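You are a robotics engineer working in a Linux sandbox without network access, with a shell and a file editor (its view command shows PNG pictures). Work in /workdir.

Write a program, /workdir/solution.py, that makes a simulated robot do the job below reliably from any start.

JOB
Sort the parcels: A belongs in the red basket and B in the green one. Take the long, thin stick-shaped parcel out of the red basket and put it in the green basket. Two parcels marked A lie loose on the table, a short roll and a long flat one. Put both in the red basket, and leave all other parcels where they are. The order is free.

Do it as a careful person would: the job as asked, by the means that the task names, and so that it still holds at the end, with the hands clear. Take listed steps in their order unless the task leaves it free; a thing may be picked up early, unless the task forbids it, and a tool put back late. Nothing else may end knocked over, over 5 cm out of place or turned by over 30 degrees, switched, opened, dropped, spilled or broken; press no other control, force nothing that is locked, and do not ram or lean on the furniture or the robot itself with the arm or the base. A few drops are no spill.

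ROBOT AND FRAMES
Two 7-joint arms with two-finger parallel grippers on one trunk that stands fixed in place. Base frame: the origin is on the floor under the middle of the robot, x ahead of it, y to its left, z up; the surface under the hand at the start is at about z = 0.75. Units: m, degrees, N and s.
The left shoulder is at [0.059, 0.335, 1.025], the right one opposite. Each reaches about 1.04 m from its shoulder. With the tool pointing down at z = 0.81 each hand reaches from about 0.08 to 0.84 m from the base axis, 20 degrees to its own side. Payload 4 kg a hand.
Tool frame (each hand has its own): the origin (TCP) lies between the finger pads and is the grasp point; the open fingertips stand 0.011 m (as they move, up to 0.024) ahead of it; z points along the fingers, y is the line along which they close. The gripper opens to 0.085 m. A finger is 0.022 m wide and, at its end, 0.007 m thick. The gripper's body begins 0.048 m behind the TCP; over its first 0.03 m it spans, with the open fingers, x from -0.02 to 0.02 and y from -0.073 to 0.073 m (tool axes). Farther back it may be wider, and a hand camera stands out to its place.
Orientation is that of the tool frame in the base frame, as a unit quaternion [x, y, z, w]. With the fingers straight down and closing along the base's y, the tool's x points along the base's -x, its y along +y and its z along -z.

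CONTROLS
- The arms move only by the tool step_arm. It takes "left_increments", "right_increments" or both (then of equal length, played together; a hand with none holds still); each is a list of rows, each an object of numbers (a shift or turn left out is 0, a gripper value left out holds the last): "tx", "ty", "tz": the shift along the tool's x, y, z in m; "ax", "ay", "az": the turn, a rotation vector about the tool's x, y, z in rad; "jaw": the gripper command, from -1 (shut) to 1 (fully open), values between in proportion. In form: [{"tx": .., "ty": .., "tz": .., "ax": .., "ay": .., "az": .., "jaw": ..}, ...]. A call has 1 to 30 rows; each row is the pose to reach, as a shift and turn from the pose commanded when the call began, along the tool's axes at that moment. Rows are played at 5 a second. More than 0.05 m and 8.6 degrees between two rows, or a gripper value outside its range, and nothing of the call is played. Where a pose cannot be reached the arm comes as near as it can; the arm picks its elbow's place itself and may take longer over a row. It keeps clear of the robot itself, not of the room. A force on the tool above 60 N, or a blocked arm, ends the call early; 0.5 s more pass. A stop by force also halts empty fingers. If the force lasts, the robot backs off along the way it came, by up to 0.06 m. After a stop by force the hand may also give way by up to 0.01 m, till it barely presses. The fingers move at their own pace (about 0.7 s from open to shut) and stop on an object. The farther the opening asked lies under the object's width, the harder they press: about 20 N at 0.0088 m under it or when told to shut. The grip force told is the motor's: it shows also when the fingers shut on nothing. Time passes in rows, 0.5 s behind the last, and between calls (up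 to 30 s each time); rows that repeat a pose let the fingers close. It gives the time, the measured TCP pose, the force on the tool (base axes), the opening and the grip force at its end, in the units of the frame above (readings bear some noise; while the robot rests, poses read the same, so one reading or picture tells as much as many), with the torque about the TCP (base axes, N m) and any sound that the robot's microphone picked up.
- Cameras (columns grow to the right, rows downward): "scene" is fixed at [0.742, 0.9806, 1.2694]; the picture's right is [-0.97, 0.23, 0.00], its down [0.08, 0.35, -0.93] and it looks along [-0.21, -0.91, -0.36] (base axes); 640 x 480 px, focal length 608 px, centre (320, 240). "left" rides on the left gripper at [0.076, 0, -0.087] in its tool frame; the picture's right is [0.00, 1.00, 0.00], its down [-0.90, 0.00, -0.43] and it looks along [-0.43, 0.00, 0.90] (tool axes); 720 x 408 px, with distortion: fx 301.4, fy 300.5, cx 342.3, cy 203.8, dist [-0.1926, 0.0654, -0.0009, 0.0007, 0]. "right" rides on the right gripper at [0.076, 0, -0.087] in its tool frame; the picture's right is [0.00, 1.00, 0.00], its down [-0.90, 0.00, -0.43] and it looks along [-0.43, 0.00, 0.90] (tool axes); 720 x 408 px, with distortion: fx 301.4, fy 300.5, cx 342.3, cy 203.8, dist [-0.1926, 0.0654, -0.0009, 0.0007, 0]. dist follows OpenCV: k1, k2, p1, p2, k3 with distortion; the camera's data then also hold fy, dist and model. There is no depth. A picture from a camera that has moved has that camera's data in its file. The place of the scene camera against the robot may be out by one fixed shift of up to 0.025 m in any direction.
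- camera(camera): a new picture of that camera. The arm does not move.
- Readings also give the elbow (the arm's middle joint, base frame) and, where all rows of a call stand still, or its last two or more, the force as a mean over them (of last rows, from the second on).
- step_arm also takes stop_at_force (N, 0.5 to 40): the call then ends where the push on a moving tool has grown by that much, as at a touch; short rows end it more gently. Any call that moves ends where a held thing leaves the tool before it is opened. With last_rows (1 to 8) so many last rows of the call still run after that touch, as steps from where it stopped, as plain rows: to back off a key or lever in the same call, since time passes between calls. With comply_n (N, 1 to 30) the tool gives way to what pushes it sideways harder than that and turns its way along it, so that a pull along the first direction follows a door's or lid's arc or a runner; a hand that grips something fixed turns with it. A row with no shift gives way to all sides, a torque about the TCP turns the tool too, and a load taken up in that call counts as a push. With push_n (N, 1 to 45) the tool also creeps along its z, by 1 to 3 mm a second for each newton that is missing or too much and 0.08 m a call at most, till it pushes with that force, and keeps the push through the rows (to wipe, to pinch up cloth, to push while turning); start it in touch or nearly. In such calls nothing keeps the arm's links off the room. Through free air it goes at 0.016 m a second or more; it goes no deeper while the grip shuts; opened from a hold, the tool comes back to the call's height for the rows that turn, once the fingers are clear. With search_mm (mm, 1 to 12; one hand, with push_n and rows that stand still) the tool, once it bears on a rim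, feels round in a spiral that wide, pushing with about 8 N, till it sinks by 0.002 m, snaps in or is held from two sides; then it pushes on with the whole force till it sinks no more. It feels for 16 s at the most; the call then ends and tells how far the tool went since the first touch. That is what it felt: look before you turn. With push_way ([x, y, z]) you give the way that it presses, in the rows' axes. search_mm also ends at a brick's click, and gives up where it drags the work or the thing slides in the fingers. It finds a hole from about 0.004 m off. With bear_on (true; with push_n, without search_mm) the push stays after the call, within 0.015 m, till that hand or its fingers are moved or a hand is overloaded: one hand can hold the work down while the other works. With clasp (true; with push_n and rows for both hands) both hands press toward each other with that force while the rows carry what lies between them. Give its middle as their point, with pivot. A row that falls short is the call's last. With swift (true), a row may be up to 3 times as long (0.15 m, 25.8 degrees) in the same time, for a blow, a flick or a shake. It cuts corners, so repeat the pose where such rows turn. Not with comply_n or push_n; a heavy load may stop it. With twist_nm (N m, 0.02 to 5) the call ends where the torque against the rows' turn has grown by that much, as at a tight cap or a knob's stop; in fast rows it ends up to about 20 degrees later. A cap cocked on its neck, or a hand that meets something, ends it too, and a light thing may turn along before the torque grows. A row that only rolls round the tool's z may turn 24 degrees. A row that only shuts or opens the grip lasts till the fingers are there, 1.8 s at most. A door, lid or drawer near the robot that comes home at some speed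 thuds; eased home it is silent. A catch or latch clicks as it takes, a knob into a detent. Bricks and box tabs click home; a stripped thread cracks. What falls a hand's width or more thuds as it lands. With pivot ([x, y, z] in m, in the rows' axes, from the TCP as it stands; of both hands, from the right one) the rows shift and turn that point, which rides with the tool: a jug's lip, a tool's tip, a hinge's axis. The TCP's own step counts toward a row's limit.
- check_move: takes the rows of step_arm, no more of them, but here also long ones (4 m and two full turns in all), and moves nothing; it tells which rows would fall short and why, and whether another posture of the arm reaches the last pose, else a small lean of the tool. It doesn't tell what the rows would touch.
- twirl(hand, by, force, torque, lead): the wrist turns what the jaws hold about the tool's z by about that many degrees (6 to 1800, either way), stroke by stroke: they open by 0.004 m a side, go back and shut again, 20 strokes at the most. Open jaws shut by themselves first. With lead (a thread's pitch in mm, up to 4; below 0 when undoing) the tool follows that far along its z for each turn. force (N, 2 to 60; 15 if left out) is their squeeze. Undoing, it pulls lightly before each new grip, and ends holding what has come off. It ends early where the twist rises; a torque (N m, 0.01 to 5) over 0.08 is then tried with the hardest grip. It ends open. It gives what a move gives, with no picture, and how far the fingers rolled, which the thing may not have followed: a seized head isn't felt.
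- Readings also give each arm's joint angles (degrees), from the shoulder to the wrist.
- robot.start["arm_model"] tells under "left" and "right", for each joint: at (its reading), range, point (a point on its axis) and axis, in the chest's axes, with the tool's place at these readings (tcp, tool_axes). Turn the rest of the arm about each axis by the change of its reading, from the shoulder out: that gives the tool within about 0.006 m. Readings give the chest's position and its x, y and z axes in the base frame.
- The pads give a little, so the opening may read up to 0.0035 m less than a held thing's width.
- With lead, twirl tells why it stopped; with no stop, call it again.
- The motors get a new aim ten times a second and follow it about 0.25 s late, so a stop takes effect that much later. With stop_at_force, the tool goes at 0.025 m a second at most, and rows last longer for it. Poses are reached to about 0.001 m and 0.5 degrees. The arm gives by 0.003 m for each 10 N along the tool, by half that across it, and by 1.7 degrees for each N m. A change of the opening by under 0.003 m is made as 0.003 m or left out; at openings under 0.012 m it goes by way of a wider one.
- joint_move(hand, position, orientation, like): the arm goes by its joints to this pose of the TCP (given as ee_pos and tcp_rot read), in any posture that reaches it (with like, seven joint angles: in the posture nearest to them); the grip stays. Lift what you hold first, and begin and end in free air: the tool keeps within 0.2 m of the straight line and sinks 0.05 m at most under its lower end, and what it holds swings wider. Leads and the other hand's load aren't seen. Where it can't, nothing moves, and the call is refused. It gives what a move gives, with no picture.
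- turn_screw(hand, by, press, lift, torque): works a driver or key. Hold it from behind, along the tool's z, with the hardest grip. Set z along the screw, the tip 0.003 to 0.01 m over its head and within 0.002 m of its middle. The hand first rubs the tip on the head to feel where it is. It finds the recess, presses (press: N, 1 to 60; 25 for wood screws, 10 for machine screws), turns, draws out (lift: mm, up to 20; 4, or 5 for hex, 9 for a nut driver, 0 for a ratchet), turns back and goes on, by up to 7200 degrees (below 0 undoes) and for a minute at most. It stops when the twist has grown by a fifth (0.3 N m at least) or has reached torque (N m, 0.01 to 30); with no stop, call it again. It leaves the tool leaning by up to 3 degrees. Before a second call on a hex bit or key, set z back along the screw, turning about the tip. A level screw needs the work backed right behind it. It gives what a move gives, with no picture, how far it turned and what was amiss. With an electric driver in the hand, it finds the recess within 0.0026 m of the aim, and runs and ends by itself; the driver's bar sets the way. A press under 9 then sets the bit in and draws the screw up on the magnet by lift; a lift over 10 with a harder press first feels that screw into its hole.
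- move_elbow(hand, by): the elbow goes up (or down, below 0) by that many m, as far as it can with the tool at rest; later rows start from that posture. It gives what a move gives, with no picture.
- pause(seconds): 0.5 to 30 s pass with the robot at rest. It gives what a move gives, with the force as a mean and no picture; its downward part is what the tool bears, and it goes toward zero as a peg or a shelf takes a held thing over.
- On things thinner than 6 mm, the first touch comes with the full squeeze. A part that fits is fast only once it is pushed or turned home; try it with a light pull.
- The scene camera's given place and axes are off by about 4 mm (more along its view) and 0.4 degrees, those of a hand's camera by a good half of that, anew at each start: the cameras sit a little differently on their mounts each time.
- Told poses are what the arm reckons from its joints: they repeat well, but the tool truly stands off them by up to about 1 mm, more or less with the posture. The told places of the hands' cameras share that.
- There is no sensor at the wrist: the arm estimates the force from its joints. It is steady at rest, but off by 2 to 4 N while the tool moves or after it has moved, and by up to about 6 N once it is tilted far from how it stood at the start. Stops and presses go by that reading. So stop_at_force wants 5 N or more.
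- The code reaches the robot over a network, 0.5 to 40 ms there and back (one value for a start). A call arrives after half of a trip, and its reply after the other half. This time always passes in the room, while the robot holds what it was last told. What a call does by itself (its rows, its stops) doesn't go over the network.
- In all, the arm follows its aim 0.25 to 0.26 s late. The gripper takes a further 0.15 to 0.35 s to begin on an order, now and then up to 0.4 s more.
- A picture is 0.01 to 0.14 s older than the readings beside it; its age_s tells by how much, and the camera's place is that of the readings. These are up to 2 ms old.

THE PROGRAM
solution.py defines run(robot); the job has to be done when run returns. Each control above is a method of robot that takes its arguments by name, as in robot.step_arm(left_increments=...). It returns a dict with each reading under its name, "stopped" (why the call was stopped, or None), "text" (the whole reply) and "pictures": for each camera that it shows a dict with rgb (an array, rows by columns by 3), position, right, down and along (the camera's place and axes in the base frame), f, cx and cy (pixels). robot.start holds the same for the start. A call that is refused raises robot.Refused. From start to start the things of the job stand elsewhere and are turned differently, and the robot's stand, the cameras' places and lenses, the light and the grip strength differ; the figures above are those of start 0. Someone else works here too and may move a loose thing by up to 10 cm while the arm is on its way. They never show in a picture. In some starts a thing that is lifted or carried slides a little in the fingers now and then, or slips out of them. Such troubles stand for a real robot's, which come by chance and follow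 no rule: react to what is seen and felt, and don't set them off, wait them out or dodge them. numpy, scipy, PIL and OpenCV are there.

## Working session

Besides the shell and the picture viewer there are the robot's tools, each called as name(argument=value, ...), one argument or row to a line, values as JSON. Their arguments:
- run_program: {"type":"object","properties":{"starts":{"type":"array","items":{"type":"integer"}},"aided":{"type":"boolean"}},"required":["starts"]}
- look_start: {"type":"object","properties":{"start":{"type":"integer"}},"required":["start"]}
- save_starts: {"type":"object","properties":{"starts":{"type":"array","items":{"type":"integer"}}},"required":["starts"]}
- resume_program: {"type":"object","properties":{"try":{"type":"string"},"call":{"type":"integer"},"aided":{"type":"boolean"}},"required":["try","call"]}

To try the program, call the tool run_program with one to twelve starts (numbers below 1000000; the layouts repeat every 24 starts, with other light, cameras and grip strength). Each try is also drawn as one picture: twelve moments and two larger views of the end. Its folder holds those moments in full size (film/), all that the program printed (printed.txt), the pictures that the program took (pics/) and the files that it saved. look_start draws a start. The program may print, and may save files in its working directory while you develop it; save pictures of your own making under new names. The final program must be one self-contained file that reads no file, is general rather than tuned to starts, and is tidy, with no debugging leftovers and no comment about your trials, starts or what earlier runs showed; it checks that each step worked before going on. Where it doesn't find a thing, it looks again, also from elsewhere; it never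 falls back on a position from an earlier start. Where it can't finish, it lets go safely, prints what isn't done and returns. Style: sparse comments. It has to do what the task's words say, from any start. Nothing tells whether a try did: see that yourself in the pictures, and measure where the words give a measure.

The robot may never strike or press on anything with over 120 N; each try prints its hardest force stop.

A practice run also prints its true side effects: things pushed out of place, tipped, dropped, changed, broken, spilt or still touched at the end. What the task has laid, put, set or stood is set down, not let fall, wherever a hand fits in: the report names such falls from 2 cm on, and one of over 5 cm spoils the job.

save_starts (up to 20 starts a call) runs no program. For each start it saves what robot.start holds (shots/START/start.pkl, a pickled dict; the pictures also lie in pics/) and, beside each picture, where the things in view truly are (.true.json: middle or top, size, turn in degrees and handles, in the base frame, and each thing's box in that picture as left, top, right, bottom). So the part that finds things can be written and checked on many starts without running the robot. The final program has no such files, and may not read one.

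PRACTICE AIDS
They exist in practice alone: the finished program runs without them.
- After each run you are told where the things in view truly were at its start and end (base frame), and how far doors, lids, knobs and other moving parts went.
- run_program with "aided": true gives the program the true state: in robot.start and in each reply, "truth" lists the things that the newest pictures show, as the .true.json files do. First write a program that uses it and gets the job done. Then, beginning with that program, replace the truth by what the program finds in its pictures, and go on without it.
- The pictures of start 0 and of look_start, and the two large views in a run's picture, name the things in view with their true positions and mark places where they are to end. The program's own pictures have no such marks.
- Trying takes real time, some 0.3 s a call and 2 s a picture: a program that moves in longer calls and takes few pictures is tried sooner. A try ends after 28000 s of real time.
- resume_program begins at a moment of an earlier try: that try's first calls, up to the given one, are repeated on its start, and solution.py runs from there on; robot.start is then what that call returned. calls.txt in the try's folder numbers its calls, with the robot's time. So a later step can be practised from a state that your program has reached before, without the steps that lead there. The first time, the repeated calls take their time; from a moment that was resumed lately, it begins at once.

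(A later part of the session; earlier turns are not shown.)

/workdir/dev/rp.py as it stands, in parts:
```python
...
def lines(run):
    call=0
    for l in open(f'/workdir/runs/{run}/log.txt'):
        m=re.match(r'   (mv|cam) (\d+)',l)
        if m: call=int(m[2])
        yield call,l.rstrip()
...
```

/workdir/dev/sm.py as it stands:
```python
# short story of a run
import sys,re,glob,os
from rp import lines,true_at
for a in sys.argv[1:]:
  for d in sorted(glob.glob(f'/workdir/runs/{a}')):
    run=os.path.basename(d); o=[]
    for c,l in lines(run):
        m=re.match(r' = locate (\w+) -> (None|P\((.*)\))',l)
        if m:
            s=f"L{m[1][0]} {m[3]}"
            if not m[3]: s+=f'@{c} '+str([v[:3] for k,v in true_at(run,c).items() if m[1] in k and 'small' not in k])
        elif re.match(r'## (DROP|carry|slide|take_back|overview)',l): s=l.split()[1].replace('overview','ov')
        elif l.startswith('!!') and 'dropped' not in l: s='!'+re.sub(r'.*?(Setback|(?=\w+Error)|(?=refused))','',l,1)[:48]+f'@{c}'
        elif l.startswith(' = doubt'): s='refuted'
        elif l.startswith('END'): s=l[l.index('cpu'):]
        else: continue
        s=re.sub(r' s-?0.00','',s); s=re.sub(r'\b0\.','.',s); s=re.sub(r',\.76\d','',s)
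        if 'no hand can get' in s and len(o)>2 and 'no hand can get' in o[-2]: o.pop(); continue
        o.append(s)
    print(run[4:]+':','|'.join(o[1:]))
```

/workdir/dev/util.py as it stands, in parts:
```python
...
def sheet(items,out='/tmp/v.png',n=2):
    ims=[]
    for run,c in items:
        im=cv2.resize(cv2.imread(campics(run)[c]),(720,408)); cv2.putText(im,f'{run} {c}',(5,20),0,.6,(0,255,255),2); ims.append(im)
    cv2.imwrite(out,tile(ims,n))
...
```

run_program(
  starts=[9,11,12,13,14,16],
  aided=true,
)

```text
start 9: the program ran to its end; ended at 401 s after 210 calls; force stops 0; side effects: none; picture: runs/024_start9/film.png
truly, at the start (base frame, m): thin stick parcel middle [0.694, 0.084, 0.766], turned -20.0 degrees; green basket top [0.671, -0.537, 0.754], turned -92.0 degrees; long flat parcel middle [0.434, -0.14, 0.76], turned 101.0 degrees; red basket top [0.713, 0.145, 0.754], turned -91.0 degrees; short roll parcel middle [0.463, -0.506, 0.761], turned 95.0 degrees; square parcel middle [0.648, 0.026, 0.77], turned -96.0 degrees; red basket middle [0.713, 0.145, 0.81], turned -91.0 degrees; tiny parcel middle [0.734, 0.019, 0.761], turned -2.0 degrees; small flat parcel middle [0.63, 0.213, 0.761], turned -109.0 degrees; big parcel middle [0.774, 0.197, 0.786], turned -92.0 degrees
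truly, at the end (base frame, m): thin stick parcel middle [0.629, -0.584, 0.766], turned -120.0 degrees; green basket top [0.671, -0.537, 0.754], turned -92.0 degrees; long flat parcel middle [0.648, 0.172, 0.783], turned 89.0 degrees; red basket top [0.713, 0.145, 0.754], turned -91.0 degrees; short roll parcel middle [0.659, 0.113, 0.765], turned -30.0 degrees; parcel 4253 8915 middle [0.618, -0.44, 0.771], turned -95.0 degrees; green basket middle [0.671, -0.537, 0.81], turned -92.0 degrees; parcel 2041 4531 middle [0.733, -0.445, 0.775], turned -88.0 degrees
All three parcels are in their baskets.

start 11: the program ran to its end; ended at 6577 s after 5018 calls; force stops 14, the hardest at 73 N; side effects: parcel stick on the floor; picture: runs/024_start11/film.png
truly, at the start (base frame, m): thin stick parcel middle [0.694, 0.184, 0.766], turned -20.0 degrees; green basket top [0.703, -0.402, 0.754], turned 76.0 degrees; long flat parcel middle [0.406, 0.199, 0.76], turned 150.0 degrees; red basket top [0.713, 0.245, 0.754], turned -91.0 degrees; short roll parcel middle [0.323, -0.164, 0.761], turned 60.0 degrees; square parcel middle [0.648, 0.126, 0.77], turned -96.0 degrees; small flat parcel middle [0.63, 0.313, 0.761], turned -109.0 degrees; red basket middle [0.713, 0.245, 0.81], turned -91.0 degrees
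truly, at the end (base frame, m): green basket top [0.703, -0.402, 0.754], turned 76.0 degrees; long flat parcel middle [0.655, 0.245, 0.787], turned 93.0 degrees; short roll parcel middle [0.323, -0.164, 0.761], turned 60.0 degrees; parcel 2041 4531 middle [0.624, -0.481, 0.775], turned 81.0 degrees; green basket middle [0.703, -0.402, 0.81], turned 76.0 degrees; small flat parcel middle [0.63, 0.313, 0.761], turned -109.0 degrees; parcel 4253 8915 middle [0.736, -0.508, 0.771], turned 74.0 degrees
truly, parts that move: left drawer of the table slides from 0 (shut) to 310 (open) mm: 0 at the start, 0 to 0 on the way, 0 at the end; right drawer of the table slides from 0 (shut) to 310 (open) mm: 0 at the start, 0 to 0 on the way, 0 at the end
Not done: the stick parcel is not in the green basket (it has moved).
Not done: the roll parcel is not in the red basket (the fingers did not get hold of it).

start 12: the program ran to its end; ended at 2458 s after 1731 calls; force stops 0; side effects: none; picture: runs/024_start12/film.png
truly, at the start (base frame, m): thin stick parcel middle [0.794, 0.084, 0.766], turned -20.0 degrees; green basket top [0.769, -0.386, 0.754], turned 0.0 degrees; long flat parcel middle [0.499, 0.286, 0.76], turned 31.0 degrees; red basket top [0.813, 0.145, 0.754], turned -91.0 degrees; short roll parcel middle [0.528, 0.02, 0.761], turned 55.0 degrees
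truly, at the end (base frame, m): thin stick parcel middle [0.818, -0.345, 0.766], turned -148.0 degrees; long flat parcel middle [0.744, 0.153, 0.787], turned 86.0 degrees; red basket top [0.813, 0.145, 0.754], turned -91.0 degrees; short roll parcel middle [0.757, 0.167, 0.808], turned 25.0 degrees; parcel 4253 8915 middle [0.673, -0.441, 0.771], turned -1.0 degrees; parcel 2041 4531 middle [0.673, -0.329, 0.775], turned 7.0 degrees
truly, parts that move: left drawer of the table slides from 0 (shut) to 310 (open) mm: 0 at the start, 0 to 0 on the way, 0 at the end
Not done: the roll parcel is not in the red basket (it has moved).

start 13: the program ran to its end; ended at 2842 s after 1936 calls; force stops 0; side effects: none; picture: runs/024_start13/film.png
truly, at the start (base frame, m): thin stick parcel middle [0.744, 0.184, 0.766], turned -20.0 degrees; green basket top [0.771, -0.43, 0.754], turned -86.0 degrees; long flat parcel middle [0.503, 0.32, 0.76], turned -75.0 degrees; red basket top [0.763, 0.246, 0.754], turned -91.0 degrees; short roll parcel middle [0.423, -0.15, 0.761], turned 33.0 degrees; right drawer of the table middle [0.548, -0.24, 0.655], slid to 0.0 (shut 0.0, open 0.31); parcel 4253 8915 middle [0.707, -0.339, 0.771], turned -89.0 degrees
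truly, at the end (base frame, m): thin stick parcel middle [0.751, -0.486, 0.766], turned -130.0 degrees; long flat parcel middle [0.712, 0.247, 0.787], turned -85.0 degrees; short roll parcel middle [0.712, 0.273, 0.806], turned -163.0 degrees; parcel 4253 8915 middle [0.707, -0.339, 0.771], turned -89.0 degrees; small flat parcel middle [0.68, 0.313, 0.761], turned -109.0 degrees
truly, parts that move: right drawer of the table slides from 0 (shut) to 310 (open) mm: 0 at the start, 0 to 0 on the way, 0 at the end; left drawer of the table slides from 0 (shut) to 310 (open) mm: 0 at the start, 0 to 0 on the way, 0 at the end
Not done: the roll parcel is not in the red basket (the fingers did not get hold of it).

start 14: the program ran to its end; ended at 1735 s after 1138 calls; force stops 0; side effects: none; picture: runs/024_start14/film.png
truly, at the start (base frame, m): thin stick parcel middle [0.744, 0.134, 0.766], turned -20.0 degrees; green basket top [0.838, -0.375, 0.754], turned 174.0 degrees; long flat parcel middle [0.491, 0.121, 0.76], turned 119.0 degrees; red basket top [0.763, 0.196, 0.754], turned -91.0 degrees; short roll parcel middle [0.444, -0.449, 0.761], turned 171.0 degrees
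truly, at the end (base frame, m): thin stick parcel middle [0.717, 0.184, 0.81], turned -56.0 degrees; long flat parcel middle [0.695, 0.205, 0.786], turned 87.0 degrees; red basket top [0.763, 0.195, 0.754], turned -91.0 degrees
Not done: the stick parcel is not in the green basket (it was not found).

start 16: the program ran to its end; ended at 3418 s after 2522 calls; force stops 0; side effects: none; picture: runs/024_start16/film.png
truly, at the start (base frame, m): thin stick parcel middle [0.694, 0.134, 0.766], turned -20.0 degrees; green basket top [0.851, -0.258, 0.754], turned -78.0 degrees; long flat parcel middle [0.41, 0.322, 0.76], turned -71.0 degrees; red basket top [0.713, 0.195, 0.754], turned -91.0 degrees; short roll parcel middle [0.543, -0.009, 0.761], turned -143.0 degrees
truly, at the end (base frame, m): thin stick parcel middle [0.427, 0.335, 0.782], turned -38.0 degrees; long flat parcel middle [0.411, 0.322, 0.76], turned -71.0 degrees; red basket top [0.713, 0.195, 0.754], turned -91.0 degrees; short roll parcel middle [0.415, 0.277, 0.781], turned 168.0 degrees; small flat parcel middle [0.63, 0.263, 0.761], turned -109.0 degrees
truly, parts that move: left drawer of the table slides from 0 (shut) to 310 (open) mm: 0 at the start, 0 to 0 on the way, 0 at the end
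Not done: the stick parcel is not in the green basket (it was not found).
Not done: the roll parcel is not in the red basket (it has moved).
Not done: the flat parcel is not in the red basket (the fingertips did not meet it as expected).
```

```bash
cd /workdir/dev; python3 -W ignore sm.py '024*' | cut -c1-1100
```

```text
start11: Ls .697,.179 y-19|carry|DROP|ov|!('stopped in row 10 (right hand): the arm was bl@188|ov|!('stopped in row 7 (right hand): the force on th@304|ov|!('stopped in row 8 (right hand): the force on th@420|ov|!('stopped in row 7 (right hand): the force on th@536|ov|!('stopped in row 7 (right hand): the force on th@651|ov|!('stopped in row 6 (right hand): the force on th@767|ov|!('stopped in row 8 (right hand): the force on th@882|ov|!('stopped in row 8 (right hand): the force on th@987|ov|!('stopped in row 8 (right hand): the force on th@1103|ov|!('stopped in row 8 (right hand): the force on th@1222|ov|!('stopped in row 9 (right hand): the force on th@1341|ov|!('stopped in row 8 (right hand): the force on th@1446|ov|!('stopped in row 8 (right hand): the force on th@1562|ov|!('stopped in row 8 (right hand): the force on th@1678|ov|!('stopped in row 8 (right hand): the force on th@1783|ov|Lr .543,.092,.884 y-62|carry|!('it has moved') call 1861@1861|ov|Lr .270,.129 y-48|carry|!('it has moved') call 1934@1934|ov|Lr .268,.133 y-48|carry|refuted|!('the fingers did not get hold of it') 
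start12: Ls .794,.082 y-20|carry|DROP|Ls .550,.217 y-65|carry|Ls .820,-.348 y32|Lr .528,.019 y55|carry|DROP|Lr .384,.149 y-91|carry|!('it has moved') call 139@139|ov|Lr .665,-.298 y6|slide|!('it has moved') call 192@192|Lr .664,-.298 y5|slide|refuted|!('the fingertips did not meet it as expected') c@223|Lr .664,-.298 y7|slide|refuted|!('the fingertips did not meet it as expected') c@253|Lr .664,-.298 y7|slide|refuted|!('the fingertips did not meet it as expected') c@283|Lr .664,-.298 y7|slide|refuted|!('the fingertips did not meet it as expected') c@313|Lr .670,-.297 y4|slide|refuted|!('the fingertips did not meet it as expected') c@343|Lr .664,-.298 y8|slide|refuted|!('the fingertips did not meet it as expected') c@373|Lr .665,-.297 y8|slide|refuted|!('the fingertips did not meet it as expected') c@403|Lr .670,-.296 y5|slide|!('the fingertips did not meet it as expected') c@433|Lr .667,-.300 y7|slide|!('the fingertips did not meet it as expected') c@463|Lr .668,-.299 y6|slide|!('the fingertips did not meet it as expected') c@493|ov|Lr .386,.183 y-85|carry|!('it has moved') call 638@
start13: Ls .747,.182 y-20|carry|DROP|ov|ov|ov|Ls None@242 [([.527, .233, .785], -89.0, '90')]|Lr .418,-.150 y33|carry|!('stopped in row 8 (left hand): the held thing l@252|Lr .462,-.214 y55|carry|!('stopped in row 6 (right hand): the held thing @274|Lr .463,-.218 y47|carry|!('stopped in row 7 (right hand): the held thing @296|Lr .468,-.210 y70|carry|Lr .467,-.144 y75|carry|DROP|Lr .534,.164 y-89|carry|!('it has moved') call 364@364|Lr .529,.258,.785 y-63|carry|!('it has moved') call 389@389|Lr .536,.166 y-90|carry|!('it has moved') call 414@414|Lr .529,.272,.784 y-79|carry|!('it has moved') call 439@439|Lr .535,.166 y-89|carry|!('it has moved') call 464@464|Lr .530,.272,.784 y-80|carry|!('it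 has moved') call 489@489|Lr .535,.166 y-89|carry|!('it has moved') call 514@514|Lr .536,.260,.784 y-66|carry|!('it has moved') call 539@539|Lr .534,.166 y-90|carry|!('it has moved') call 564@564|Lr .536,.260,.786 y-65|carry|!('it has moved') call 589@589|Lr .534,.165 y-90|Lf .507,.320 y-75|slide|Lf .429,.256 y-89|carry_flat|!('the fingers did not get down beside it') call @637|Lf .430,.274 y-85|
start14: Ls .745,.136 y-19|carry|!('stopped in row 5 (left hand): the held thing l@37|Ls .741,.135 y-20|carry|DROP|ov|ov|ov|Ls None@282 [([.505, .105, .782], -44.0, '180')]|Lr .444,-.452 y-9|carry|DROP|Lr .464,.025 y-59|slide|Lr .431,.004 y-58|carry|Lr .707,.165 y-20|Lf .493,.122 y-61|slide|!('the fingertips did not meet it as expected') c@354|Lf .493,.122 y-62|slide|!('the fingertips did not meet it as expected') c@375|Lf .493,.122 y-61|slide|!('the fingertips did not meet it as expected') c@396|Lf .493,.122 y-61|slide|!('the fingertips did not meet it as expected') c@417|Lf .493,.122 y-61|slide|!('the fingertips did not meet it as expected') c@438|Lf .493,.122 y-61|slide|!('the fingertips did not meet it as expected') c@459|Lf .492,.123 y-61|slide|!('the fingertips did not meet it as expected') c@483|Lf .492,.123 y-61|slide|!('the fingertips did not meet it as expected') c@504|Lf .492,.123 y-61|slide|!('the fingertips did not meet it as expected') c@525|Lf .493,.123 y-61|slide|!('the fingertips did not meet it as expected') c@546|Lf .493,.123 y-61|slide|!('the fingertips did not me
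start16: Ls .693,.131 y-19|carry|DROP|Ls .285,.351 y-91|carry|!('it has moved') call 67@67|Ls .426,.336,.778 y-41 s-.06|carry|!('it has moved') call 93@93|Ls .284,.356 y-91|carry|!('it has moved') call 119@119|ov|ov|ov|Ls None@330 [([.425, .331, .782], -39.0, '180')]|Lr .545,-.010 y37|carry|DROP|Lr .269,.215 y60|carry|!('it has moved') call 370@370|Lr .283,.165 y-90|carry|!('it has moved') call 395@395|ov|Lr .282,.208 y-91|carry|!('it has moved') call 459@459|Lr .282,.166 y-90|carry|!('it has moved') call 485@485|ov|Lr .282,.208 y-91|carry|!('it has moved') call 549@549|Lr .282,.167 y-90|carry|!('it has moved') call 578@578|ov|Lr .282,.208 y-91|carry|!('it has moved') call 645@645|Lr .282,.174 y-87|carry|!('it has moved') call 670@670|Lr .273,.104 y-73|carry|!('it has moved') call 696@696|ov|Lr .282,.208 y-91|carry|!('it has moved') call 760@760|Lr .282,.166 y89|carry|!('it has moved') call 785@785|ov|Lr .282,.208 y-91|carry|!('it has moved') call 849@849|Lr .282,.165 y90|carry|!('it has moved') call 878@878|ov|Lr .282,.208 y-91|carry|!('it has moved') call 942@942|Lr .282,.120 y-90|
start9: Ls .696,.085 y-20|carry|DROP|Ls .356,-.274 y-67|carry|Ls .631,-.584 y60|Lr .465,-.507 y-84|carry|DROP|Lr .358,-.113 y-93|carry|Lr .412,.091 y-88|carry|Lr .661,.115 y-30|Lf .436,-.139 y-79|slide|Lf .464,.228 y88|carry_flat|Lf .651,.172,.787 y-92|cpu 46 MB 261
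```

```bash
cd /workdir/dev; cp main.py ../solution.py; f=../runs/024_start11/log.txt; grep -n 'DROP\|TT thin' $f | head -8 | cut -c1-140; grep -m3 -B3 'mv.*\(blocked\|force on th\)' $f | grep -v 'changed by' | cut -c1-330; echo; grep 'mv.*\(blocked\|above\|exceed\)' $f | head -4 | cut -c1-330; awk '/mv 18[0-9] /' $f | cut -c1-300; grep '??' $f | head -6 | cut -c1-300
```

```text
68:  TT thin stick parcel [0.693, 0.182, 0.916] -19.0 179 [0.904, 0.929] call 37
70:  TT thin stick parcel [0.415, 0.153, 0.915] -89.0 179 [0.902, 0.927] call 38
72:  TT thin stick parcel [0.416, 0.155, 0.817] -89.0 179 [0.805, 0.829] call 39
74:## DROP stick {left:T(0.418,0.207,0.835 y-89 l13)}
75:  TT thin stick parcel [0.461, 0.022, 0.018] -162.0 4 [-0.001, 0.037] call 40
78:  TT thin stick parcel [0.463, 0.023, 0.012] -165.0 0 [0.0, 0.024] call 41
 = find_lying  -> [0.190,P(0.917,-0.563,0.885 y-2 s0.00)] 0.3s
 = seek_around stick [0.873, -0.447, 0.851] -> None 6.1s
  ?? call 188 stops so far: 1 | stopped in row 10 (right hand): the arm was blocked (hand on something outside); the commanded pose is now the measured one
   mv 188 283.7 {right:T(0.613,-0.641,0.964 y-29 l18)} {right:0.085} {hold:2} -> T(0.647,-0.574,0.971 y-29 l19) F[1.8, 8.0, -1.3] w0.0831 g0.0 j[-18, 35, 9, 75, -9, 52, 0] stopped in row 10 (right hand): the arm was blocked (hand on something outside); the comma
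--
  ?? call 303 stops so far: 1
   mv 303 442.5 {left:T(0.440,0.470,1.100 y0 l0)} {left:0.085} {} -> T(0.440,0.469,1.100 y-0 l0) F[-0.1, -0.3, 0.0] w0.0852 g0.1 j[-10, 12, 13, 83, -3, 85, 23] 
  ?? call 304 stops so far: 2, the hardest at 60 N | stopped in row 7 (right hand): the force on the tool passed its limit at 60 N (the readings are from after the stop); the commanded pose is now the measured one
   mv 304 444.4 {right:T(0.613,-0.641,0.964 y-29 l18)} {right:0.085} {hold:2} -> T(0.572,-0.574,1.004 y-23 l15) F[-1.0, 3.8, 0.7] w0.0848 g0.0 j[-15, 27, 14, 82, -4, 58, 5] stopped in row 7 (right hand): the force on the tool passed its limit at 60 N (the reading
--
  ?? call 419 stops so far: 2, the hardest at 60 N
   mv 419 600.7 {left:T(0.440,0.470,1.100 y0 l0)} {left:0.085} {} -> T(0.441,0.470,1.101 y-0 l0) F[-0.7, -0.2, -0.6] w0.0852 g0.0 j[-6, 13, 18, 82, -4, 86, 25] 
  ?? call 420 stops so far: 3, the hardest at 73 N | stopped in row 8 (right hand): the force on the tool passed its limit at 73 N (the readings are from after the stop); the commanded pose is now the measured one
   mv 420 602.7 {right:T(0.613,-0.641,0.964 y-29 l18)} {right:0.085} {hold:2} -> T(0.586,-0.578,1.000 y-27 l17) F[0.6, 1.7, 1.3] w0.0852 g0.0 j[-10, 28, 18, 81, -4, 55, 0] stopped in row 8 (right hand): the force on the tool passed its limit at 73 N (the reading

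   mv 188 283.7 {right:T(0.613,-0.641,0.964 y-29 l18)} {right:0.085} {hold:2} -> T(0.647,-0.574,0.971 y-29 l19) F[1.8, 8.0, -1.3] w0.0831 g0.0 j[-18, 35, 9, 75, -9, 52, 0] stopped in row 10 (right hand): the arm was blocked (hand on something outside); the comma
   mv 180 271.1 {right:T(0.855,-0.387,0.955 y-7 l34)} {right:0.085} {hold:2} -> T(0.856,-0.388,0.955 y-7 l34) F[-0.6, 1.3, 2.0] w0.0852 g0.1 j[-1, 50, 6, 56, -3, 41, -2] 
   mv 182 272.7 {right:T(0.893,-0.443,0.955 y-7 l34)} {right:0.085} {hold:2} -> T(0.893,-0.442,0.956 y-8 l34) F[1.1, 1.1, -0.7] w0.0852 g0.0 j[-7, 57, 4, 40, -4, 49, 2] 
   mv 184 274.6 {right:T(0.842,-0.486,0.955 y-7 l34)} {right:0.085} {hold:2} -> T(0.842,-0.486,0.955 y-7 l34) F[-0.5, 1.6, -0.2] w0.0852 g0.2 j[-12, 50, 1, 56, -5, 41, 8] 
   mv 186 276.5 {right:T(0.804,-0.431,0.955 y-7 l34)} {right:0.085} {hold:2} -> T(0.804,-0.431,0.955 y-7 l34) F[-0.6, 0.6, 0.2] w0.0852 g0.1 j[-6, 43, 3, 70, -4, 34, 3] 
   mv 188 283.7 {right:T(0.613,-0.641,0.964 y-29 l18)} {right:0.085} {hold:2} -> T(0.647,-0.574,0.971 y-29 l19) F[1.8, 8.0, -1.3] w0.0831 g0.0 j[-18, 35, 9, 75, -9, 52, 0] stopped in row 10 (right hand): the arm was blocked (hand on something outside); the comma
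   mv 189 285.8 {right:T(0.440,-0.470,1.100 y0 l0)} {right:0.085} {} -> T(0.438,-0.477,1.101 y0 l1) F[0.9, 0.2, 1.2] w0.0852 g0.1 j[-19, 12, 4, 82, -2, 85, 23] 
  ?? call 40 heard: thud, thud
  ?? call 188 stops so far: 1 | stopped in row 10 (right hand): the arm was blocked (hand on something outside); the commanded pose is now the measured one
  ?? call 189 stops so far: 1
  ?? call 190 stops so far: 1
  ?? call 191 stops so far: 1
  ?? call 193 stops so far: 1
```

View /workdir/runs/024_start11/film.png

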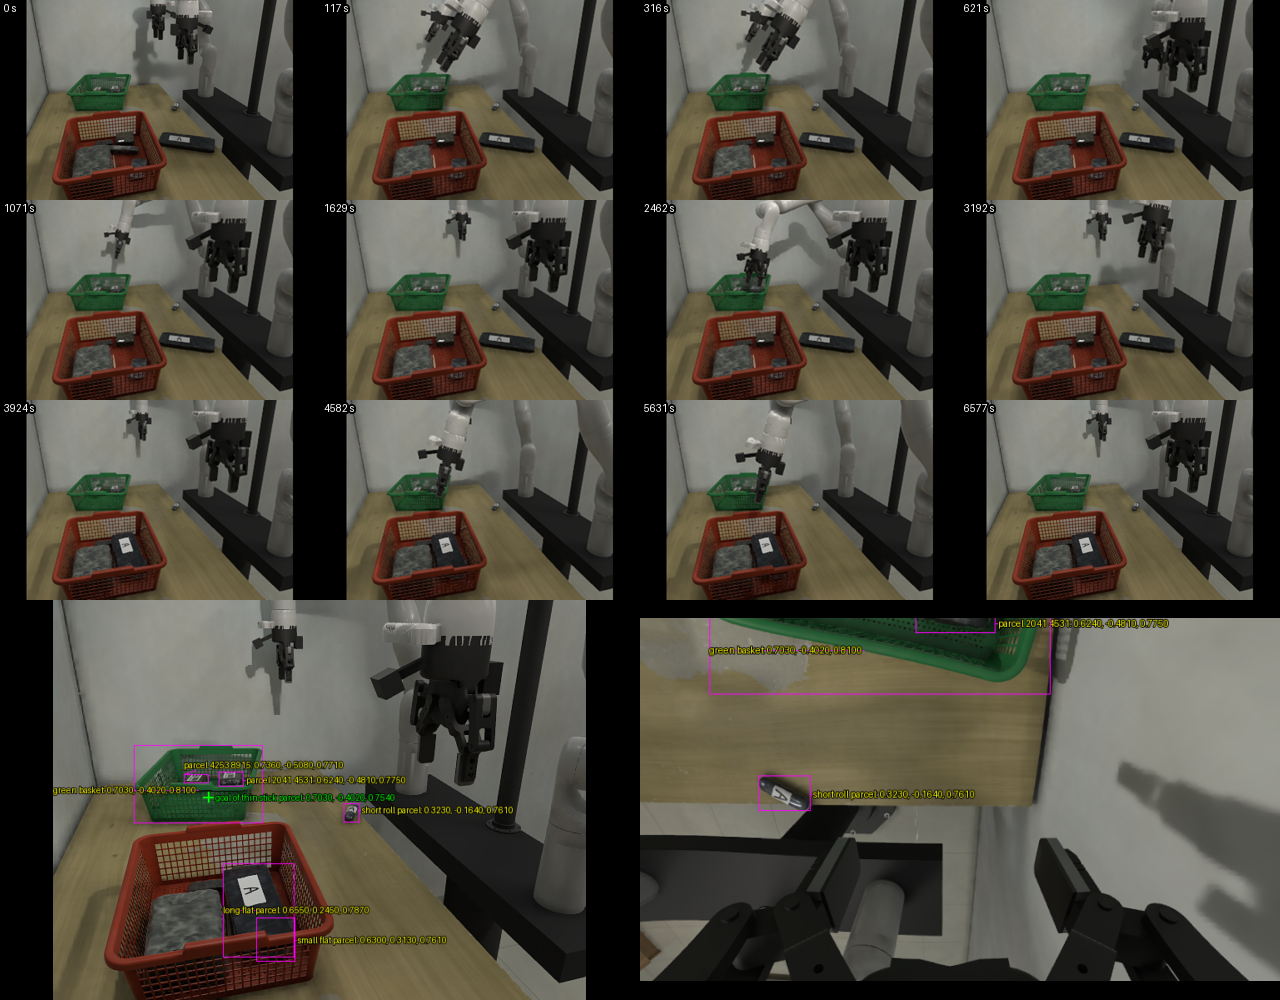

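```bash
cd /workdir/dev; f=../runs/024_start11/log.txt; awk '/## deliver stick/{exit} /find_lying/' $f | cut -c1-80; echo; awk '/## deliver roll/{f=1} f&&/find_|seek_|locate/{print; if(/locate/)exit}' $f | cut -c1-90 | grep -v 'find_lying  -> \[0.[0-3]'; python3 - <<'E'
from rp import *
it=[]
for run,n in (('024_start12','roll'),('024_start13','stick'),('024_start13','roll'),('024_start14','stick'),('024_start16','stick'),('024_start16','roll')):
    L=list(lines(run)); c0=[c for c,l in L if l.startswith('## DROP '+n)][0]; c=[c for c,l in L if c>c0 and l.startswith(' = seek_around')][0]
    it.append((run,c))
sheet(it)
E
```

```text
 = find_lying  -> [0.904,P(0.409,0.195,0.760 y-30 s0.00)] 0.9s
 = find_lying  -> [0.705,P(0.408,0.192,0.760 y-30 s0.00)] 0.9s
 = find_lying  -> [0.148,P(0.404,0.193,0.760 y-29 s0.00)] 0.9s
 = find_lying  -> [0.112,P(0.668,-0.031,0.760 y-77 s0.00)] 0.9s
 = find_lying  -> [0.505,P(0.327,-0.173,0.761 y60 s0.00)] 0.5s
 = find_lying  -> [0.547,P(0.325,-0.170,0.761 y60 s0.00)] 0.5s
 = find_lying  -> [0.118,P(1.063,0.543,0.761 y90 s0.00)] 0.5s
 = find_lying  -> [0.325,P(0.636,-0.693,0.761 y-12 s0.00)] 0.4s
 = find_lying  -> [0.299,P(0.308,-0.207,0.761 y62 s0.00)] 0.0s
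 = find_lying  -> [0.435,P(0.307,-0.206,0.761 y63 s0.00)] 0.0s
 = find_lying  -> [0.082,P(0.309,-0.217,0.761 y54 s0.00)] 0.0s
 = find_lying  -> [0.082,P(0.309,-0.217,0.761 y54 s0.00)] 0.0s
 = find_lying  -> [0.202,P(0.261,0.139,0.761 y-116 s0.00)] 0.5s
 = find_lying  -> [0.347,P(0.684,-0.695,0.761 y-11 s0.00)] 0.3s
 = find_lying  -> [0.118,P(1.063,0.543,0.761 y90 s0.00)] 0.5s
 = find_lying  -> [0.325,P(0.636,-0.693,0.761 y-12 s0.00)] 0.5s

 = find_basket  -> P(0.715,0.243,0.858 y-91 s0.00) 0.1s
 = find_ridge  -> [0.002,P(0.619,0.106,0.739 y-93 s0.00)] 0.2s
 = seek_in_basket roll red -> None 0.5s
 = find_lying  -> [0.497,P(0.327,-0.173,0.761 y60 s0.00)] 0.3s
 = find_lying  -> [0.548,P(0.325,-0.170,0.761 y60 s0.00)] 0.3s
 = find_lying  -> [0.441,P(0.308,-0.205,0.761 y63 s0.00)] 0.0s
 = find_basket  -> P(0.715,0.243,0.858 y89 s0.00) 0.3s
 = find_ridge  -> [0.003,P(0.620,0.106,0.739 y-89 s0.00)] 0.1s
 = seek_in_basket roll red 0.000 -> None 2.8s
 = find_basket  -> P(0.703,-0.406,0.851 y76 s0.00) 0.1s
 = find_ridge  -> [0.001,P(0.650,-0.225,0.739 y-18 s0.00)] 0.1s
 = seek_in_basket roll green 0.000 -> None 2.6s
 = find_ridge  -> [0.305,P(1.045,0.216,0.813 y-86 s0.10)] 0.1s
 = seek_around roll [0.89, 0.238, 0.858] -> None 4.8s
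 = find_ridge  -> [0.224,P(0.367,0.260,0.792 y-46 s-0.92)] 0.1s
 = seek_around roll [0.54, 0.247, 0.858] -> None 5.0s
 = find_ridge  -> [0.054,P(0.642,0.080,0.772 y17 s0.88)] 0.1s
 = find_lying  -> [0.432,P(0.543,0.092,0.884 y-62 s0.00)] 0.1s
 = seek_around roll [0.71, 0.03, 0.858] -> P(0.543,0.092,0.884 y-62 s0.00) 5.4s
 = locate roll -> P(0.543,0.092,0.884 y-62 s0.00) 23.4s
```

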